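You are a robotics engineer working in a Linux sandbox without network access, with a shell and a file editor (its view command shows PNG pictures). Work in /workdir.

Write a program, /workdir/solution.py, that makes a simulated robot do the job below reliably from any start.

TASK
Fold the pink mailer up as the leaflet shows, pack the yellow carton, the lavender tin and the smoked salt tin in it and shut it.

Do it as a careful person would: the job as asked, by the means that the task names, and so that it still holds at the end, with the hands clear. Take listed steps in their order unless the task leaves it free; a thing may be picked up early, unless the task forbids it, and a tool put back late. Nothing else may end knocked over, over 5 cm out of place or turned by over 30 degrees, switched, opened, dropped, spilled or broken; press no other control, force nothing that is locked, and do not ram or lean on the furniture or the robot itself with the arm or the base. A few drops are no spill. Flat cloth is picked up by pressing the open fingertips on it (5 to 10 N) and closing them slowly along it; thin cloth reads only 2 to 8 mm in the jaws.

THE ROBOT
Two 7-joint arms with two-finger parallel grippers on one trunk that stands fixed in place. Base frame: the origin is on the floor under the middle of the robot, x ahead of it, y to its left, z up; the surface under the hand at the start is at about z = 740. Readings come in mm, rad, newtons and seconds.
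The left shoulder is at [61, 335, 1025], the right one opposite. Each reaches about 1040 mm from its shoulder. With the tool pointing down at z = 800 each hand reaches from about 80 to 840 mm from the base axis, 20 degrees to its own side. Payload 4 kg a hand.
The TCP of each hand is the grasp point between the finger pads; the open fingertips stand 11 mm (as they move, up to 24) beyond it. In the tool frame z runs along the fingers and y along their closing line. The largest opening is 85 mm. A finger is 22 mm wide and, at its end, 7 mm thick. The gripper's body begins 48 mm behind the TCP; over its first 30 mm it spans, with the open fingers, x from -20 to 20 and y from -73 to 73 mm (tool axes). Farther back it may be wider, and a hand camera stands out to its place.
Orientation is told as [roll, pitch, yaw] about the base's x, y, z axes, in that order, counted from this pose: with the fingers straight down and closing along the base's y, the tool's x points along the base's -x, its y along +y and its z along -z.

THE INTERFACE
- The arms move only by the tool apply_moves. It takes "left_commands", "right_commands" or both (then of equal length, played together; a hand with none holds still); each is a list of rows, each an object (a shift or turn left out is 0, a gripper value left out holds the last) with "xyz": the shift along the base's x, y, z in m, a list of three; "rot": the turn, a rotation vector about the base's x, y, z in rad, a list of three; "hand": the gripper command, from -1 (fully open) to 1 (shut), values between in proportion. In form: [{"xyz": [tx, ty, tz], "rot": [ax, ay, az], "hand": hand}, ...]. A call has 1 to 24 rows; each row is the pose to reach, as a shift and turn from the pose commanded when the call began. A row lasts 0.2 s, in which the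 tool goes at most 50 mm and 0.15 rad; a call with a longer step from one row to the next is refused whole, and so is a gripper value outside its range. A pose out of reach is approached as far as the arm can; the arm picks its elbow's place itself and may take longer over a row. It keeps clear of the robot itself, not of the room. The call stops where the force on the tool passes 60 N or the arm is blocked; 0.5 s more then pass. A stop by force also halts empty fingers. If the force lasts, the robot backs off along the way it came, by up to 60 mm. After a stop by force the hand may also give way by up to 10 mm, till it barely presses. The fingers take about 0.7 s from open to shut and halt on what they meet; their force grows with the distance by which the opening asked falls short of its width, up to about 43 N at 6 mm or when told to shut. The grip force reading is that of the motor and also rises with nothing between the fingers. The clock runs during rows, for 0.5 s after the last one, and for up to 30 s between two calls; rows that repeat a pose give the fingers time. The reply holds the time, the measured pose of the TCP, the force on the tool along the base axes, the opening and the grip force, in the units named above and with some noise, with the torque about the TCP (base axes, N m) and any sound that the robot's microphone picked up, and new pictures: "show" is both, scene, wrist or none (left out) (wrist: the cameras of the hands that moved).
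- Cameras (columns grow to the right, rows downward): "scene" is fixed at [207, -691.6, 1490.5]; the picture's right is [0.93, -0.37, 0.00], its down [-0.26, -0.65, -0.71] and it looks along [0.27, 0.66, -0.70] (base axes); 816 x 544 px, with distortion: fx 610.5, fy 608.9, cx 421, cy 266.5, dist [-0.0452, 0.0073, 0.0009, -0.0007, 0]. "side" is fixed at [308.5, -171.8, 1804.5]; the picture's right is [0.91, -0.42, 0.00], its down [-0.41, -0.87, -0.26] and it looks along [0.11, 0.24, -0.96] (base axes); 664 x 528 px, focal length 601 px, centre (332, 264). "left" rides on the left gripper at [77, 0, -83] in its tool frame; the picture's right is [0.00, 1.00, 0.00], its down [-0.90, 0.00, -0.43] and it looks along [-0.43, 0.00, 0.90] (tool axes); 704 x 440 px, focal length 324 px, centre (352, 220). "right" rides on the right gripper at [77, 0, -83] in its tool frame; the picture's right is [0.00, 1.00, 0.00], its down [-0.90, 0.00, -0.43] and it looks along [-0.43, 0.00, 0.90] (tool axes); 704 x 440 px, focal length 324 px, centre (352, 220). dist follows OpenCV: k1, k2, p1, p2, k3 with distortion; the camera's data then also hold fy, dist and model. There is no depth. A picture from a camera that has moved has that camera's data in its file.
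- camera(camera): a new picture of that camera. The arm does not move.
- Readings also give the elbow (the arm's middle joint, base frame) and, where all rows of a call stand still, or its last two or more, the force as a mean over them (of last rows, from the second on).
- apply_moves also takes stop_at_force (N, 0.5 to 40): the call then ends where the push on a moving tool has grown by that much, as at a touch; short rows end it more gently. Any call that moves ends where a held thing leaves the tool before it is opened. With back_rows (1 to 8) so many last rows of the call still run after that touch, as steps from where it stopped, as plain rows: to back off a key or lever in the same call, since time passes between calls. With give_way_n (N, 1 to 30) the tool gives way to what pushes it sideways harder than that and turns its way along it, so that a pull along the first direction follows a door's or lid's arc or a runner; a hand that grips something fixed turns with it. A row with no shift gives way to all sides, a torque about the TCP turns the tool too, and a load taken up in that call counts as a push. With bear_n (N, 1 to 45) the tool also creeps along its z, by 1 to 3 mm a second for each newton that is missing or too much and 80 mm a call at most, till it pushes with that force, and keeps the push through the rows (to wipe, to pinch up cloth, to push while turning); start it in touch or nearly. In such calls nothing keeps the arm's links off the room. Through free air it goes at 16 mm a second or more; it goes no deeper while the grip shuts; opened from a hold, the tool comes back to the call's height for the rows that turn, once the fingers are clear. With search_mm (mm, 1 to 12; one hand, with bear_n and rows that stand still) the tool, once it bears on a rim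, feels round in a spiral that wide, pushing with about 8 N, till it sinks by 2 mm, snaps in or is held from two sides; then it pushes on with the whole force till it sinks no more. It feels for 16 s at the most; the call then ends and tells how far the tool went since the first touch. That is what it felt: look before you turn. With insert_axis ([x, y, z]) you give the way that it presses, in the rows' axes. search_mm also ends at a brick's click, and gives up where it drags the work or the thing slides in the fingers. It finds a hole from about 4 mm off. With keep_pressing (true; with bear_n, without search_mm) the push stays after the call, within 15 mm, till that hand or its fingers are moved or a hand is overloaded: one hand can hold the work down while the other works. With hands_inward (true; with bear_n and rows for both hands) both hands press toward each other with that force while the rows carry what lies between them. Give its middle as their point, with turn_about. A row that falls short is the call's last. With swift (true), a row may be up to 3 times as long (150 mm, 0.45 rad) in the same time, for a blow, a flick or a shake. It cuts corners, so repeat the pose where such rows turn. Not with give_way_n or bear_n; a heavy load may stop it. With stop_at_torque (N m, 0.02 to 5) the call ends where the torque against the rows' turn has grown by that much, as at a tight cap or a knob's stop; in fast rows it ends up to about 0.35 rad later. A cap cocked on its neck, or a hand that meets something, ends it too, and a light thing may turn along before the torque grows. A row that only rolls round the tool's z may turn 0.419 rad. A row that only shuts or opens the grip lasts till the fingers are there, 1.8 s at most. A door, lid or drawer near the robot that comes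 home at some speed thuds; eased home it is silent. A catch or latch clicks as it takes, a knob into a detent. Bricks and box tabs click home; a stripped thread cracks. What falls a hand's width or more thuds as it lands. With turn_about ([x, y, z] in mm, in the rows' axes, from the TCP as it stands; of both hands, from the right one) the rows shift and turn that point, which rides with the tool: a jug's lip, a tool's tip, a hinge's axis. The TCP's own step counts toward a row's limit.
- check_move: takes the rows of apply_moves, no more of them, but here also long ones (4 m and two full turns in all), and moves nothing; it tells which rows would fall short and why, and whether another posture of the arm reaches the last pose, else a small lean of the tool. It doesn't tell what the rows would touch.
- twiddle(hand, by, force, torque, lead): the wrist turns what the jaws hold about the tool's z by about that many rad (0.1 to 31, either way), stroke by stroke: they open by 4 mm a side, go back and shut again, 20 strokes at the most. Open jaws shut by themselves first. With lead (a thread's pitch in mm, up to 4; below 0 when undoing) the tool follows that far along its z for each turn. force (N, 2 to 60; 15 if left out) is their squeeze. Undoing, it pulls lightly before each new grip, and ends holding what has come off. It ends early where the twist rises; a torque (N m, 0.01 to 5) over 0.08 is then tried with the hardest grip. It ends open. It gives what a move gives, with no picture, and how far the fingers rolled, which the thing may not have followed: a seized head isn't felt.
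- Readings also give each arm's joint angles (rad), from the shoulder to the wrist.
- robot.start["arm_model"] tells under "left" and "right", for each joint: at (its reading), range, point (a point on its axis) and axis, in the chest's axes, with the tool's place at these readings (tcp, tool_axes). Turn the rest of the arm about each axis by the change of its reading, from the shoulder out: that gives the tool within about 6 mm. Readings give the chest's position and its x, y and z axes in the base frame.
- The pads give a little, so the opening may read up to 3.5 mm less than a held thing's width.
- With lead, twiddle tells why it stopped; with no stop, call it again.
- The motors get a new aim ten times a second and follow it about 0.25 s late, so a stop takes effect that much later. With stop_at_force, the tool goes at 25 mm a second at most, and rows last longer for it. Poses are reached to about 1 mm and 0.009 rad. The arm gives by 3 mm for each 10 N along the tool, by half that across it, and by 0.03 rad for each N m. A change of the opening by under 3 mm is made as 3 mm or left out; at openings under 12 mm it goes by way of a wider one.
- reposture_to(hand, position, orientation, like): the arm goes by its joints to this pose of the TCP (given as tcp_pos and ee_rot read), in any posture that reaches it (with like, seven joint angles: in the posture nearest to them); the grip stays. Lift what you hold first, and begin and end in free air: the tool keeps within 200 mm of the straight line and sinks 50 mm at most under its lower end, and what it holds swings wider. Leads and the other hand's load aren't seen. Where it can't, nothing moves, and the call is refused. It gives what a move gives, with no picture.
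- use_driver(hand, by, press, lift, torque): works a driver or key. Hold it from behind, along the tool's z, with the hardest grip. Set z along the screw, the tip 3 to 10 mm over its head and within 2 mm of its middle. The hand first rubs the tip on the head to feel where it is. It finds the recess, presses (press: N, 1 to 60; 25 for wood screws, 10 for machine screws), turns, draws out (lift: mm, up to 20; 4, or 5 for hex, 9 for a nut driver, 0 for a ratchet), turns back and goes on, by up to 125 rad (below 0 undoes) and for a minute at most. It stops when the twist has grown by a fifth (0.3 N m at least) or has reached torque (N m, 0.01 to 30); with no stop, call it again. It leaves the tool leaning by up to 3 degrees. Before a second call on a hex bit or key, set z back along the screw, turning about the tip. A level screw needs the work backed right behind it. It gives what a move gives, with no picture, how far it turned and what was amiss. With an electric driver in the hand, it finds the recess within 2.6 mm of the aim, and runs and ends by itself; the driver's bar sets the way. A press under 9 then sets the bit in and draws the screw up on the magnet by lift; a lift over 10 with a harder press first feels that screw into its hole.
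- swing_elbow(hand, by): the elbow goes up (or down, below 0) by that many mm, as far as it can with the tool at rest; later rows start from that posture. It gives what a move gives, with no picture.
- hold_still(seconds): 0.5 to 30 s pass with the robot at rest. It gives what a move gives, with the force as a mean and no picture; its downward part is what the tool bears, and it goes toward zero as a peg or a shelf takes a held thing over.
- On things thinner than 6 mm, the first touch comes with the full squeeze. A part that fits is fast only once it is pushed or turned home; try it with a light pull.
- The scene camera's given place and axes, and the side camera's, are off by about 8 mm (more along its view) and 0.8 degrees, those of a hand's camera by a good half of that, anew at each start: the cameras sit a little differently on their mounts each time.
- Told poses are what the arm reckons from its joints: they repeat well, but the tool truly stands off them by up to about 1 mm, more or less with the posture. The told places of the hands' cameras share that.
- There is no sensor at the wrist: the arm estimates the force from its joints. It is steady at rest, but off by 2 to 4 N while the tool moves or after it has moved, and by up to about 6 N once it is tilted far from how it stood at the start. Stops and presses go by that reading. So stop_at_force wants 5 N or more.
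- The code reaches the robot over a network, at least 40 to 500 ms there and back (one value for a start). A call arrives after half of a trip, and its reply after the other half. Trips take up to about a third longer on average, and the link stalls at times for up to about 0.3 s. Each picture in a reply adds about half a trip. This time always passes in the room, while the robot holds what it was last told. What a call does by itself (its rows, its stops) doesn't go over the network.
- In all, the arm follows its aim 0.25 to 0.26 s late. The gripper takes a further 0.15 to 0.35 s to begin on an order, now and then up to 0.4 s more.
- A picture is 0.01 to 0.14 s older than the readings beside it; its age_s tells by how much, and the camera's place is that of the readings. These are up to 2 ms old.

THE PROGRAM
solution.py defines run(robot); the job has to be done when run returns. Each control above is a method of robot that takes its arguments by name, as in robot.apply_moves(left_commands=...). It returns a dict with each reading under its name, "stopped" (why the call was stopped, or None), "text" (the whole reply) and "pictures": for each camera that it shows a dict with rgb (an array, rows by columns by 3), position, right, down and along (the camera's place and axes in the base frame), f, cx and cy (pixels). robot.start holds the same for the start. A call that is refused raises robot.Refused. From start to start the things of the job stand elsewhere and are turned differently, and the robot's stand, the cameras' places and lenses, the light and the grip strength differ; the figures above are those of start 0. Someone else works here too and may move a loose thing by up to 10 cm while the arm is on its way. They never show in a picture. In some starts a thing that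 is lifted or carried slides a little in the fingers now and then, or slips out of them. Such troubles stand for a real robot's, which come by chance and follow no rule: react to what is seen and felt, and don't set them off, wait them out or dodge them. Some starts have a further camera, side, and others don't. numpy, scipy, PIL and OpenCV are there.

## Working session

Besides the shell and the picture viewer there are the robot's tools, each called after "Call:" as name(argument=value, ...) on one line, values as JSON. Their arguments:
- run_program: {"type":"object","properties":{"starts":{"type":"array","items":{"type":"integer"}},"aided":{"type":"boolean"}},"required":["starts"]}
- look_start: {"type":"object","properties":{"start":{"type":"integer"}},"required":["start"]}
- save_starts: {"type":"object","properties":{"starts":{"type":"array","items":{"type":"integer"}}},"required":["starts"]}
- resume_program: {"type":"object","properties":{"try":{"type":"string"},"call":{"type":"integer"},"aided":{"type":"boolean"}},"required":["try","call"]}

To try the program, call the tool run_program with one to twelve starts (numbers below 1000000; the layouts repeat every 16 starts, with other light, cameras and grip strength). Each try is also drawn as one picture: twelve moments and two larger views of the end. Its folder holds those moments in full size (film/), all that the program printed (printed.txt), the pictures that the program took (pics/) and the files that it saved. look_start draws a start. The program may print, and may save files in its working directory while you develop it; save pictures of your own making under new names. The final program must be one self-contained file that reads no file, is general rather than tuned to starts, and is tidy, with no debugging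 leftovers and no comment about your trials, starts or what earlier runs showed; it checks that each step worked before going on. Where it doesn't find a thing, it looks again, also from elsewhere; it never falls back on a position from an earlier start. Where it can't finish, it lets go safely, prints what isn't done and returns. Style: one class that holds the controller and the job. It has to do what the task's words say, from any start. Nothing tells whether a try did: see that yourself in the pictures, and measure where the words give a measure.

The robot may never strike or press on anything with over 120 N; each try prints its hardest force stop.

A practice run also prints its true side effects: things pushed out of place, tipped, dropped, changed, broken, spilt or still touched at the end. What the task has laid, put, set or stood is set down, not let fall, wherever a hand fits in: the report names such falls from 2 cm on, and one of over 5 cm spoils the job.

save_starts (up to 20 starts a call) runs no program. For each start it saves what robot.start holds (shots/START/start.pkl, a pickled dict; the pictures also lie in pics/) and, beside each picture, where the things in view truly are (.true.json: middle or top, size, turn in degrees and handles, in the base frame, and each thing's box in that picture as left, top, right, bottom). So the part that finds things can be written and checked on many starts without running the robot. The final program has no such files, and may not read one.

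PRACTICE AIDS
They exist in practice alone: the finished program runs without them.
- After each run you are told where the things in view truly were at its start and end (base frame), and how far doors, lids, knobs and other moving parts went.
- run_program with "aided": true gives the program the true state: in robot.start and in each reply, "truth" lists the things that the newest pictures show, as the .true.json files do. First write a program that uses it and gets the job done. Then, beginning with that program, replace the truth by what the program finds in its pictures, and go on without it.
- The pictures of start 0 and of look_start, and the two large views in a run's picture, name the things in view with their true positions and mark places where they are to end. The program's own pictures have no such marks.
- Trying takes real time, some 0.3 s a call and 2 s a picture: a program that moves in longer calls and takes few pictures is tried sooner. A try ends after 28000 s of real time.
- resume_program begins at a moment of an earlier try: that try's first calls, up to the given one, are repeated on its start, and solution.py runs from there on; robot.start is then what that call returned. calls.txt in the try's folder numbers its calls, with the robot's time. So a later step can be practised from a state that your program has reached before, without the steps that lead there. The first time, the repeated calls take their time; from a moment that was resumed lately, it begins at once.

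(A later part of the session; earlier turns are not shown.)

```bash
cd /workdir; cat old/stages.py | head -170; sed -n 1,80p old/lib.py
```

```text
SIDE = {'left': -1, 'right': 1}
def above(b, xy, R, z, op=0.0): return b.W([xy[0], xy[1], z] - corner(R, [0, 0, -1], op), R, op)
def press(b, h, xy, R, depth, op=0.0, **other): b.go(**{h: above(b, xy, R, -depth, op)}, **other, step=20, hold=1)
def front_wall(b):
    RL = lean([-1, 0], 30, [0, -1]); RR = lean([1, 0], 0, [0, -1]); cr = RR[:, 0] * -11
    X = 45
    b.go(left=above(b, (-20, 33), RL, 40), right=b.W([X, -124, 60] - cr, RR))
    press(b, 'left', (-20, 33), RL, 17, right=b.W([X, -124, -1] - cr, RR)); b.log('down')
    def arc(a, r, dz=0): return b.W(np.array([X, -54 - r * np.cos(np.radians(a)), dz + r * np.sin(np.radians(a))]) - cr, RR)
    b.go(left=above(b, (-20, 28), RL, -17), right=arc(0, 47, -1), step=6, hold=1); b.log('in')
    b.go(right=[arc(a, 47) for a in range(5, 46, 5)] + [arc(45, 75), arc(0, 70, 1), arc(0, 58, 1)], step=15)
    pts = ((49, 1), (44, 10), (39, 20), (32, 28), (20, 34), (0, 36), (-20, 36), (-30, 34))
    b.go(right=[b.W(np.array([X, -54 - y, z]) - cr, RR) for y, z in pts], step=10, hold=1, show='wrist'); b.log('over')
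    b.go(right=[b.W(np.array([X, -54 - y, z]) - cr, RR) for y, z in ((-20, 40), (0, 45), (22, 48), (28, 90))], step=14, show='wrist'); b.log('free')
    expect(b, fw=(60, 90))
RP = lean([1, 0], 0, [-1, 0])
def carry_and_back(b, goal):
    RL = lean([-1, 0], 30, [0, -1])
    b.go(left=[above(b, (-20, 33), RL, 40), b.W([-120, 30, 160], RL)], right=b.W([30, -64, 100], RP, 50))
    b.go(right=[b.W([30, -62, 24], RP, 50), b.W([30, -55, 24], RP, 0)], step=30, hold=3); b.log('pinch')
    b.Mo = np.array([goal[0], goal[1], 740.0]); b.MR = rz(-90)
    RH = lean([-1, 0.35], 31, [0, 1])
    b.go(right=b.W([30, -55, 25], RP, 0), left=b.W([-120, 80, 120], lean([-1, 0], 30, [1, 0])), step=30)
    b.go(left=above(b, (-45, 95), RH, 50))
    press(b, 'left', (-45, 95), RH, 14); b.log('down')
    def lift(a): return b.W(swing([30, -54, 1.5], [0, 54, 1.5], [1, 0, 0], -a) + [0, 0, 23.0], RP, 0)
    b.go(right=[lift(a) for a in range(7, 78, 7)], hold=2, show='scene'); b.log('lift')
    b.go(right=[lift(a) for a in (70, 60, 50, 42)])
    RS = lean([1, 0], 0, [1, 0])
    b.go(left=[above(b, (-60, 100), RH, 40), above(b, (-200, 130), RH, 140)], step=40)
    b.go(right=[lift(a) for a in (35, 25, 15, 8, 3, 0)], left=[above(b, (-200, 130), RH, 140)] * 2 + [b.W([-120, 230, 190], lean([-1, 0], 10, [1, 1])), b.W([-20, 290, 150], RS)], show='scene'); b.log('flat')
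    expect(b, bw=(18, 45))
    b.go(left=[lid_edge(b, RS, a) for a in range(22, 106, 7)], hold=3, show='scene'); b.log('sweep')
    b.go(left=[lid_edge(b, RS, a) for a in (95, 85, 75, 65, 55)] + [b.W([-20, 210, 230], RS)], show='scene'); b.log('free')
    expect(b, bw=(33, 70))
def lid_edge(b, R, a):
    t = np.radians(a)
    return b.W([-20, 54 + 218 * np.cos(t) + 14, 1.5 + 218 * np.sin(t) - 25], R)
def move_box(b, goal):
    b.Mo = np.array([goal[0], goal[1], 740.0]); b.MR = rz(-90)
    b.go(right=b.W([30, -54, 25], RP, 0), left=b.W([-20, 215, 230], lean([1, 0], 0, [1, 0])), step=30, allow='fw')
def let_go(b):
    b.go(right=[b.W([30, -60, 25], RP, 30), b.W([30, -70, 25], RP, 60)], step=5, hold=1)
    b.go(right=b.W([30, -70, 100], RP, 60), show='both'); b.log('let go')
def hold_flap(b, h, pre=(), **other):
    sx = SIDE[h]; R = lean([sx, 0], 30, [-sx, 0])
    b.go(**{h: list(pre) + [above(b, (sx * 195, 0), R, 90, 66), above(b, (sx * 190, 0), R, 25, 66)]}, **other)
    b.go(**{h: above(b, (sx * 190, 0), R, -13, 66)}, step=20, hold=1, allow='liw riw'); b.log('hold')
def leave_flap(b, h):
    sx = SIDE[h]; return above(b, (sx * 195, 0), lean([sx, 0], 30, [-sx, 0]), 60, 66)
def back_over(b):
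    RS = lean([1, 0], 0, [1, 0]); RB = lean([0, 1], 8, [1, 0])
    at = lambda th, r: touch(b, *wall_pt(1, -10, th, r), RB)
    edge = (26, 34, 42, 50, 58, 66, 74, 82, 90, 98); face = ((108, 195), (116, 195), (124, 195), (130, 195), (133, 150), (135, 100), (137, 56))
    b.go(left=[b.W([-20, 275, 200], RS)] + [lid_edge(b, RS, a) for a in edge] + [at(*f) for f in face], moving=dict(bw=[36] + [max(a, 36) for a in edge] + [f[0] for f in face]), allow='tf lid bw', show='scene'); b.log('137')
    b.go(left=[b.W([-10, 54 - y, z], RB) for y, z in ((41, 26), (43, 12), (44, -2))], hold=1, moving=dict(bw=[148, 158, 162]), allow='bw lid floor'); wait(b, 14); look(b, 'held'); b.log('')
    face = ((160, 47), (150, 50), (137, 54), (135, 100), (133, 150), (130, 195), (124, 195), (118, 195), (112, 195), (106, 195)); edge = (100, 95, 90, 85, 80, 75)
    b.go(left=[at(*f) for f in face] + [lid_edge(b, RS, a) for a in edge], moving=dict(bw=[f[0] for f in face] + [max(a, 88) for a in edge]), allow='tf lid bw', show='scene'); b.log('free')
    expect(b, bw=(80, 114))
def front_over(b):
    RB = lean([0, -1], 8, [-1, 0])
    at = lambda th, r: touch(b, *wall_pt(-1, 25, th, r), RB)
    b.go(right=[b.W([170, -125, 90], RB), b.W([25, -125, 90], RB), b.W([25, -120, 30], RB), b.W([25, -90, 34], RB), at(100, 48), at(120, 52), at(135, 52)], step=30, moving=dict(fw=[52, 52, 52, 72, 100, 120, 135]), allow='fw')
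    b.go(right=[at(148, 51), at(160, 47), at(172, 46)], hold=1, moving=dict(fw=[143, 150, 153], lfe=[-15, -30, -50], rfe=[-15, -30, -50]), allow='fw'); wait(b, 10); look(b, 'held', 'right'); b.log('')
    way = ((160, 47), (150, 50), (135, 52), (120, 52), (100, 50), (90, 48), (80, 48), (70, 48))
    b.go(right=[at(*w) for w in way] + [b.W([25, -95, 90], RB)], step=10, show='wrist', moving=dict(fw=[max(w[0], 88) for w in way] + [88], lfe=[-45] * 9, rfe=[-45] * 9), allow='fw'); b.log('free')
    expect(b, fw=(80, 112)); b.state.update(lbe=-45, rbe=-45)
def ears(b, h, pre=()):
    sx = SIDE[h]
    for sy in (-1, 1):
        RA = lambda a: lean([sx, sy * np.interp(a, [-30, 60], [0.0, -0.25])], 50, [0, -1]); name = h[0] + 'fb'[sy > 0] + 'e'; RE = RA(0)
        def at(a, r=33, z=13): return b.W([sx * (84.5 + r * np.cos(np.radians(a))), sy * (56 - r * np.sin(np.radians(a))), z], RA(a))
        start = list(pre) + [b.W([sx * 165, -120, 70], RE)] if sy < 0 else []
        b.go(**{h: start + [b.W([sx * 160, sy * 118, 16], RA(-70)), at(-76, 60)]})
        arc = range(-60, 136, 15)
        b.go(**{h: [at(a, np.interp(a, [-60, -15], [44, 33])) for a in arc]}, hold=5, show='wrist', moving={name: [a + 21 for a in arc]}, allow=name); b.log('ear over')
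        b.go(**{h: [at(a) for a in (115, 95, 75, 55)] + [at(45, 55, 20), b.W([sx * 160, 0, 25], RE)]}, show='wrist', moving={name: [136, 116, 96, 88, 88, 88]}, allow=name); b.log('ear free'); expect(b, **{name: (70, 106)})
def restore_back(b, h):
    sx = SIDE[h]; RE = lean([sx, 0.6], 50, [0, -1]); P = lambda x, y, z: touch(b, [sx * x, y, z], [0, -1, 0], RE)
    b.go(**{h: [P(165, 20, 30), P(165, 90, 30), P(65, 90, 36), P(65, 70, 36)]})
    b.go(**{h: [P(65, 53, 36)] * 5 + [P(65, 66, 36)]}, step=5, show='wrist', allow='bw'); b.log('back pushed')
    b.go(**{h: [P(65, 90, 36), P(175, 90, 40)]})
def floor_pose(b, h, z):
    sx = SIDE[h]; return above(b, (sx * 17, np.interp(z, [25, 70, 110], [-10, -30, -50])), lean([0, -1], 16, [0, -1]), z, 56)
def hold_floor(b, h, pre=()):
    b.go(**{h: list(pre) + [floor_pose(b, h, 110), floor_pose(b, h, 70), floor_pose(b, h, 25)]})
    b.go(**{h: floor_pose(b, h, -9)}, step=20, hold=1, allow='floor'); b.log('hold')
def aside(b, h, z=110): return b.W([SIDE[h] * 190, -20, z], lean([SIDE[h], 0], 25, [0, -1]))
RQ = lean([1, 0], 22, [-1, 0])
def repinch(b, goal):
    b.go(right=[floor_pose(b, 'right', 100), b.W([110, -70, 130], lean([1, 0], 22, [0, -1]), 50), b.W([110, -70, 130], RQ, 50), b.W([60, -60, 100], RQ, 50)], allow='floor')
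    b.go(right=[b.W([32, -60, 28], RQ, 50), b.W([32, -54, 28], RQ, 0)], step=30, hold=3, allow='fw'); b.log('pinch')
    b.Mo = np.array([goal[0], goal[1], 740.0]); b.MR = rz(-90)
    b.go(right=b.W([32, -54, 28], RQ, 0), left=b.W([-230, 0, 70], lean([-1, 0], 20, [0, -1])), step=30, hold=2, allow='fw', show='both'); b.log('moved')
def side_lift(b, h, o, pivot, tilt):
    sx = SIDE[h]; R = lean([sx, 0], 55, [-sx, 0]); k = h[0]
    p0, R0_ = b.cmd[o]; Q = Rot.from_rotvec(b.MR[:, 1] * -sx * np.radians(tilt)).as_matrix(); c = b.Mo + b.MR @ [-sx * pivot, 0, 0]
    b.go(**{h: [b.W([sx * 245, -10, 70], R), b.W([sx * 240, -10, 14], R)], o: [(p0, R0_, 0), (c + Q @ (p0 - c), Q @ R0_, 0)]}, allow='fw liw low', hold=1, show='wrist'); b.log('tilted')
    b.state[k + 'ow'] = 25
    b.go(**{h: b.W([sx * 192, -10, 13], R)}, allow=k + 'iw')
    b.go(**{o: (p0, R0_, 0)}, step=12, show='both', allow='fw liw low'); b.log('lowered')
    def at(a, r):
        t = np.radians(a); n = np.array([-sx * np.sin(t), 0, np.cos(t)])
        return b.W(np.array([sx * (88 + r * np.cos(t)), -10, 1.5 + r * np.sin(t)]) - 1.5 * n - R[:, 0] * 11, R)
    way = ((16, 100), (25, 100), (35, 100), (45, 98), (55, 92), (62, 70), (68, 48), (78, 48), (88, 48))
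    b.go(**{h: [at(*w) for w in way]}, hold=2, show='wrist', moving={k + 'ow': [max(w[0], 22) for w in way]}, allow='%siw %swt %sow' % (k, k, k)); b.log('up')
    way = ((78, 48), (68, 60), (60, 95), (48, 102), (36, 105), (26, 112), (22, 150))
    b.go(**{h: [at(*w) for w in way]}, show='wrist', moving={k + 'ow': [max(w[0], 40) for w in way]}, allow='%siw %swt %sow' % (k, k, k)); b.log('free'); expect(b, **{k + 'ow': (28, 52)})
def pusher(b, sx, p, lam, op=55, off=6):
    R = rx(6) @ lean([sx, 0], lam, [0, -1]); inward = R[:, 1] * -np.sign(R[0, 1]) * sx
    return b.W(p - inward * (op / 2 + off) + [0, -13, 0], R, op)
def side_roll(b, h):
    sx = SIDE[h]; push = lambda p, *a: pusher(b, sx, p, *a); k = h[0]; A = list(range(24, 91, 6)); K = (30, 40, 50, 60, 70, 80, 90)
    b.go(**{h: [push(np.array([sx * 235, 0, 90]), 30), push(np.array([sx * 215, 0, 45]), 30)]})
    b.go(**{h: [push(side_point(sx, a, 20, 44), 35) for a in A]}, show='wrist', moving={k + 'ow': [max(a, 40) for a in A], k + 'wt': [0, 0, 3] + [10] * (len(A) - 3), k + 'iw': [0, 0, 3] + [10] * (len(A) - 3)}, allow=k + 'iw'); b.log('90')
    b.go(**{h: [push(side_point(sx, 90, q, 44), 35 - (q - 22) * 0.2) for q in K]}, show='wrist', moving={k + 'wt': [q / 2 for q in K], k + 'iw': [q / 2 for q in K]}, allow=k + 'iw'); b.log('k90')
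def side_lock(b, h, o):
    sx = SIDE[h]; k = h[0]
    def roll(q, a, lam):
        p = side_point(sx, 90, q, a); op = (91 - sx * p[0]) / np.cos(np.radians(lam))
        return pusher(b, sx, p, lam, op, 0)
    mv = lambda K: dict(moving={k + 'wt': [q / 2 for q in K], k + 'iw': [q / 2 for q in K]}, allow='%siw %sow %swt' % (k, k, k))
    RL = lean([-sx, 0], 15, [0, -1])
    b.go(**{h: [roll(100, 42, 17), roll(110, 41, 13), roll(120, 40, 9)]}, hold=1, show='wrist', **mv((100, 110, 120))); b.log('k120')
    K = (126, 132, 138, 144, 150)
    b.go(**{h: [roll(q, 39, max(0, (140 - q) * .4)) for q in K]}, hold=1, show='wrist', **mv(K)); b.log('k150')
    K = (155, 160, 165, 170)
    b.go(**{h: [roll(q, 40, 0) for q in K]}, hold=1, show='wrist', **mv(K)); b.log('k170')
    RV = lean([0, -1], 6, [0, -1])
    b.go(**{h: [b.W([sx * 85, -13, 22], RV, 8)]}, hold=4, show='wrist', **mv([180])); b.log('shut')
    b.go(**{h: b.W([sx * 85, -13, 22], RV, 30)}, hold=3, show='wrist', **mv([180])); b.log('open')
def part2(b):
    RF = lean([-1, 0], 30, [1, 0])
    b.go(right=leave_flap(b, 'right'), allow='riw')
    hold_flap(b, 'left', pre=[b.W([-60, 135, 200], lean([-1, 0], 5, [1, 0])), b.W([-200, 135, 160], RF, 30)])
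    front_over(b); b.mailer()
    b.go(left=[leave_flap(b, 'left'), aside(b, 'left')], right=[b.W([120, -105, 100], lean([1, 0], 25, [-1, -1])), b.W([190, -105, 90], lean([1, 0], 40, [0, -1]))], allow='liw')
    hold_floor(b, 'left'); ears(b, 'right')
    b.go(left=[floor_pose(b, 'left', 110), aside(b, 'left')], right=aside(b, 'right'), allow='floor'); b.mailer()
    hold_floor(b, 'right'); ears(b, 'left'); b.mailer()
    repinch(b, (425, 230)); b.mailer()
def part3(b):
    side_lift(b, 'left', 'right', 213, 8); side_roll(b, 'left'); side_lock(b, 'left', 'right')
RV = lean([1, 0], 0, [0, -1])
def palm(b, h):
    sx = SIDE[h]; RT = lean([0, -1], 40, [0, -1]); P = lambda z, op: b.W([sx * 84.5, 25, z], RT, op)
    b.go(**{h: [b.W([sx * 84.5, -13, 23], RV, 16), b.W([sx * 84.5, 10, 30], lean([0, -1], 20, [0, -1]), 16), P(29, 13), P(20, 13)]}, allow='liw riw low row lwt rwt lfe lbe rfe rbe')
    b.go(**{h: P(0, 13)}, step=5, hold=2, show='wrist', allow='liw riw low row lwt rwt lfe lbe rfe rbe'); b.log('palm')
    b.go(**{h: [P(0, 9)] * 3 + [P(0, 22)] * 3 + [P(28, 22)]}, show='wrist', allow='liw riw low row lwt rwt lfe lbe rfe rbe'); b.log('palm off')
def wall_grip(b, h):
    sx = SIDE[h]; RG = lean([0, -1], 5, [0, -1])
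    b.go(**{h: [b.W([sx * 84.5, 0, 32], lean([0, -1], 20, [0, -1]), 22), b.W([sx * 84.5, -15, 30], RG, 22), b.W([sx * 84.5, -15, 30], RG, 0)]}, hold=3, allow='liw riw low row lwt rwt lfe lbe rfe rbe'); b.log('wall grip')
ALL = 'liw riw low row lwt rwt lfe lbe rfe rbe'
def scoop(b, h, o, pivot, tilt):
    sx = SIDE[h]; R = lean([sx, 0], 55, [-sx, 0]); k = h[0]
    p0, R0_ = b.cmd[o]; Q = Rot.from_rotvec(b.MR[:, 1] * -sx * np.radians(tilt)).as_matrix(); c = b.Mo + b.MR @ [-sx * pivot, 0, 0]
    b.go(**{h: [b.W([sx * 245, -10, 70], R), b.W([sx * 240, -10, 14], R)], o: [(p0, R0_, 0), (c + Q @ (p0 - c), Q @ R0_, 0)]}, allow='fw ' + ALL, hold=1)
    b.state[k + 'ow'] = 25
    b.go(**{h: b.W([sx * 192, -10, 13], R)}, allow=ALL)
    b.go(**{o: (p0, R0_, 0)}, step=12, show='wrist', allow='fw ' + ALL); b.log('lowered')
def crease(b, h):
    sx = SIDE[h]; R = lean([sx, 0], 55, [-sx, 0]); k = h[0]
    upper = lambda al, wt, iw, push=0: b.W(flap_point(sx, al, wt, iw, 32) + [-sx * push, -15, 0] - R[:, 0] * 11, R)
    lower = lambda wt, iw, push: b.W(flap_point(sx, 90, wt, iw, 10) + [-sx * 4, -15, -push] + R[:, 0] * 11, R)
    A = range(14, 91, 7)
    b.go(**{h: [upper(a, 10, 8, a / 30) for a in A]}, show='wrist', moving={k + 'ow': [max(a, 22) for a in A]}, allow=ALL); b.log('up'); joints(b)
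    b.go(**{h: [upper(90, 23, 12, 5), lower(40, 13, 0), lower(55, 14, 1), lower(70, 15, 2)]}, hold=1, show='wrist', allow=ALL); b.log('k85')
    b.go(**{h: [lower(85, 15, 3), lower(100, 15, 4)]}, hold=3, show='wrist', allow=ALL); b.log('k115')
    b.go(**{h: [lower(80, 10, 0), lower(65, 5, -4)] + [b.W(flap_point(sx, a, 55, 5, 10, 4) + [0, -15, 0] + R[:, 0] * 11, R) for a in (80, 70, 60, 50, 40, 30)] + [b.W([sx * 200, -15, 60], R)]}, show='wrist', allow=ALL); b.log('free')
def roll(b, h):
import numpy as np, cv2, pickle
from scipy.spatial.transform import Rotation as Rot
np.set_printoptions(precision=1, suppress=True, linewidth=200)
R0 = np.diag([-1.0, 1.0, -1.0])
def unit(v):
    v = np.asarray(v, float); return v / np.linalg.norm(v)
def rz(deg): return Rot.from_euler('z', deg, degrees=True).as_matrix()
def rx(deg): return Rot.from_euler('x', deg, degrees=True).as_matrix()
def ry(deg): return Rot.from_euler('y', deg, degrees=True).as_matrix()
def frame(z, xh):
    z = unit(z); x = unit(np.asarray(xh, float) - z * np.dot(xh, z))
    return np.column_stack([x, np.cross(z, x), z])
def tiplen(opening):
    return 10.6 - 44.0 + np.sqrt(57.5**2 - (37.0 - (85.4 - opening) / 2) ** 2)
def gcmd(opening): return float(np.clip(1 - 2 * round(float(opening), 1) / 85.0, -1, 1))
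class Bot:
    def __init__(s, robot):
        s.robot = robot; s.r = robot.start; s.cmd = {}; s.T = {}; s.n = 0; s.hist = {}; s.seen = set(); s.dry = getattr(robot, 'dry', False) is True; s.state = {}; s.moving = {}; s.allow = ()
        if s.dry: robot.bot = s
        s.open = {h: (0.0 if s.r[h + '_opening'] < 4 else min(85.0, s.r[h + '_opening'])) for h in ('left', 'right')}
        s.take(s.r)
        for h in ('left', 'right'): s.sync(h)
    def take(s, r):
        s.r = r
        tr = r.get('truth')
        if tr:
            if isinstance(tr, dict): tr = tr.get('things', tr)
            s.seen = set()
            for t in tr: s.T[t['name']] = t; s.seen.add(t['name'])
    def meas(s, h):
        return np.array(s.r[h + '_tcp_pos'], float), Rot.from_euler('xyz', s.r[h + '_ee_rot']).as_matrix() @ R0
    def sync(s, h): s.cmd[h] = s.meas(h)
    def model_state(s, f):
        f = (s.part[0] + f * (s.part[1] - s.part[0]))
        return {**s.state, **{k: np.interp(f, np.linspace(0, 1, len(v)), v) for k, v in s.moving.items()}}
    def mailer(s):
        if s.dry and hasattr(s, 'Mo'): return
        m = s.T['pink mailer']; s.Mo = np.array([m['centre'][0], m['centre'][1], 740.0]); s.MR = rz(m['yaw'])
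    def W(s, tip, R, opening=0.0):
        """waypoint from a fingertip place and tool axes in the mailer frame"""
        Rw = s.MR @ R
        return (s.Mo + s.MR @ np.asarray(tip, float) - Rw[:, 2] * tiplen(opening), Rw, opening)
    def tip(s, h):
        p, R = s.meas(h); return s.MR.T @ (p + R[:, 2] * tiplen(s.r[h + '_opening']) - s.Mo)
    def force(s, h): return s.MR.T @ np.array(s.r[h + '_contact_force'])
    def angles(s):
        return ' '.join('%s=%.0f' % (''.join(w[0] for w in n.split()[2:]) if n != 'pink mailer lid' else 'lid', t['now']) for n, t in sorted(s.T.items()) if 'now' in t and n in s.seen and 'mailer' in n)
    def log(s, tag):
        if s.dry: return print('[%d] %s t=%.0f' % (s.n, tag, s.r['clock']))
        m = s.T['pink mailer']
        print('[%d] %s t=%.0f' % (s.n, tag, s.r['clock']), 'L', s.tip('left'), s.force('left'), '%.1f' % s.r['left_opening'], 'R', s.tip('right'), s.force('right'), '%.1f' % s.r['right_opening'], s.r['stopped'] or '')
        if s.r.get('pictures'): print('     ', m['centre'], m['yaw'], m['tilt'], s.angles(), 'q6 %.2f %.2f' % (s.r['left_joint angles'][5], s.r['right_joint angles'][5]))
    def go(s, left=None, right=None, step=45.0, turn=0.14, show=None, hold=0, allow=(), moving=None, **opt):
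        s.allow = allow.split() if allow else (); s.moving = {}
        ways = {h: (w if isinstance(w, list) else [w]) for h, w in (('left', left), ('right', right)) if w is not None}
        n = max(len(w) for w in ways.values())
        rows = {h: [] for h in ways}; cur = {h: s.cmd[h] + (s.open[h],) for h in ways}; marks = [0]
        for k in range(n):
            m = 1; nxt = {}
            for h, w in ways.items():
                nxt[h] = w[min(k, len(w) - 1)]
                m = max(m, int(np.ceil(np.linalg.norm(nxt[h][0] - cur[h][0]) / step)), int(np.ceil(Rot.from_matrix(nxt[h][1] @ cur[h][1].T).magnitude() / turn)))
            for h in ways:
                rv = Rot.from_matrix(nxt[h][1] @ cur[h][1].T).as_rotvec()
                for j in range(1, m + 1):
                    f = j / m
                    rows[h].append((cur[h][0] + f * (nxt[h][0] - cur[h][0]), Rot.from_rotvec(rv * f).as_matrix() @ cur[h][1], cur[h][2] + f * (nxt[h][2] - cur[h][2])))
                cur[h] = nxt[h]
            marks.append(marks[-1] + m)
        for h in ways: rows[h] += [rows[h][-1]] * hold
        total = len(next(iter(rows.values())))
        for k, v in (moving or {}).items(): s.moving[k] = np.interp(np.arange(1, total + 1), marks, [s.state.get(k, 0)] + list(v))
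        for a in range(0, total, 24):
            s.part = (a / max(total - 1, 1), (min(a + 24, total) - 1) / max(total - 1, 1))
            args = dict(opt)
            for h in ways:
                p0, Rc = s.cmd[h]
                args[h + '_commands'] = [dict(xyz=((p - p0) / 1000).tolist(), rot=Rot.from_matrix(R @ Rc.T).as_rotvec().tolist(), hand=gcmd(o)) for p, R, o in rows[h][a:a + 24]]
            if show and a + 24 >= total: args['show'] = show
            s.take(s.robot.apply_moves(**args)); s.n += 1
```

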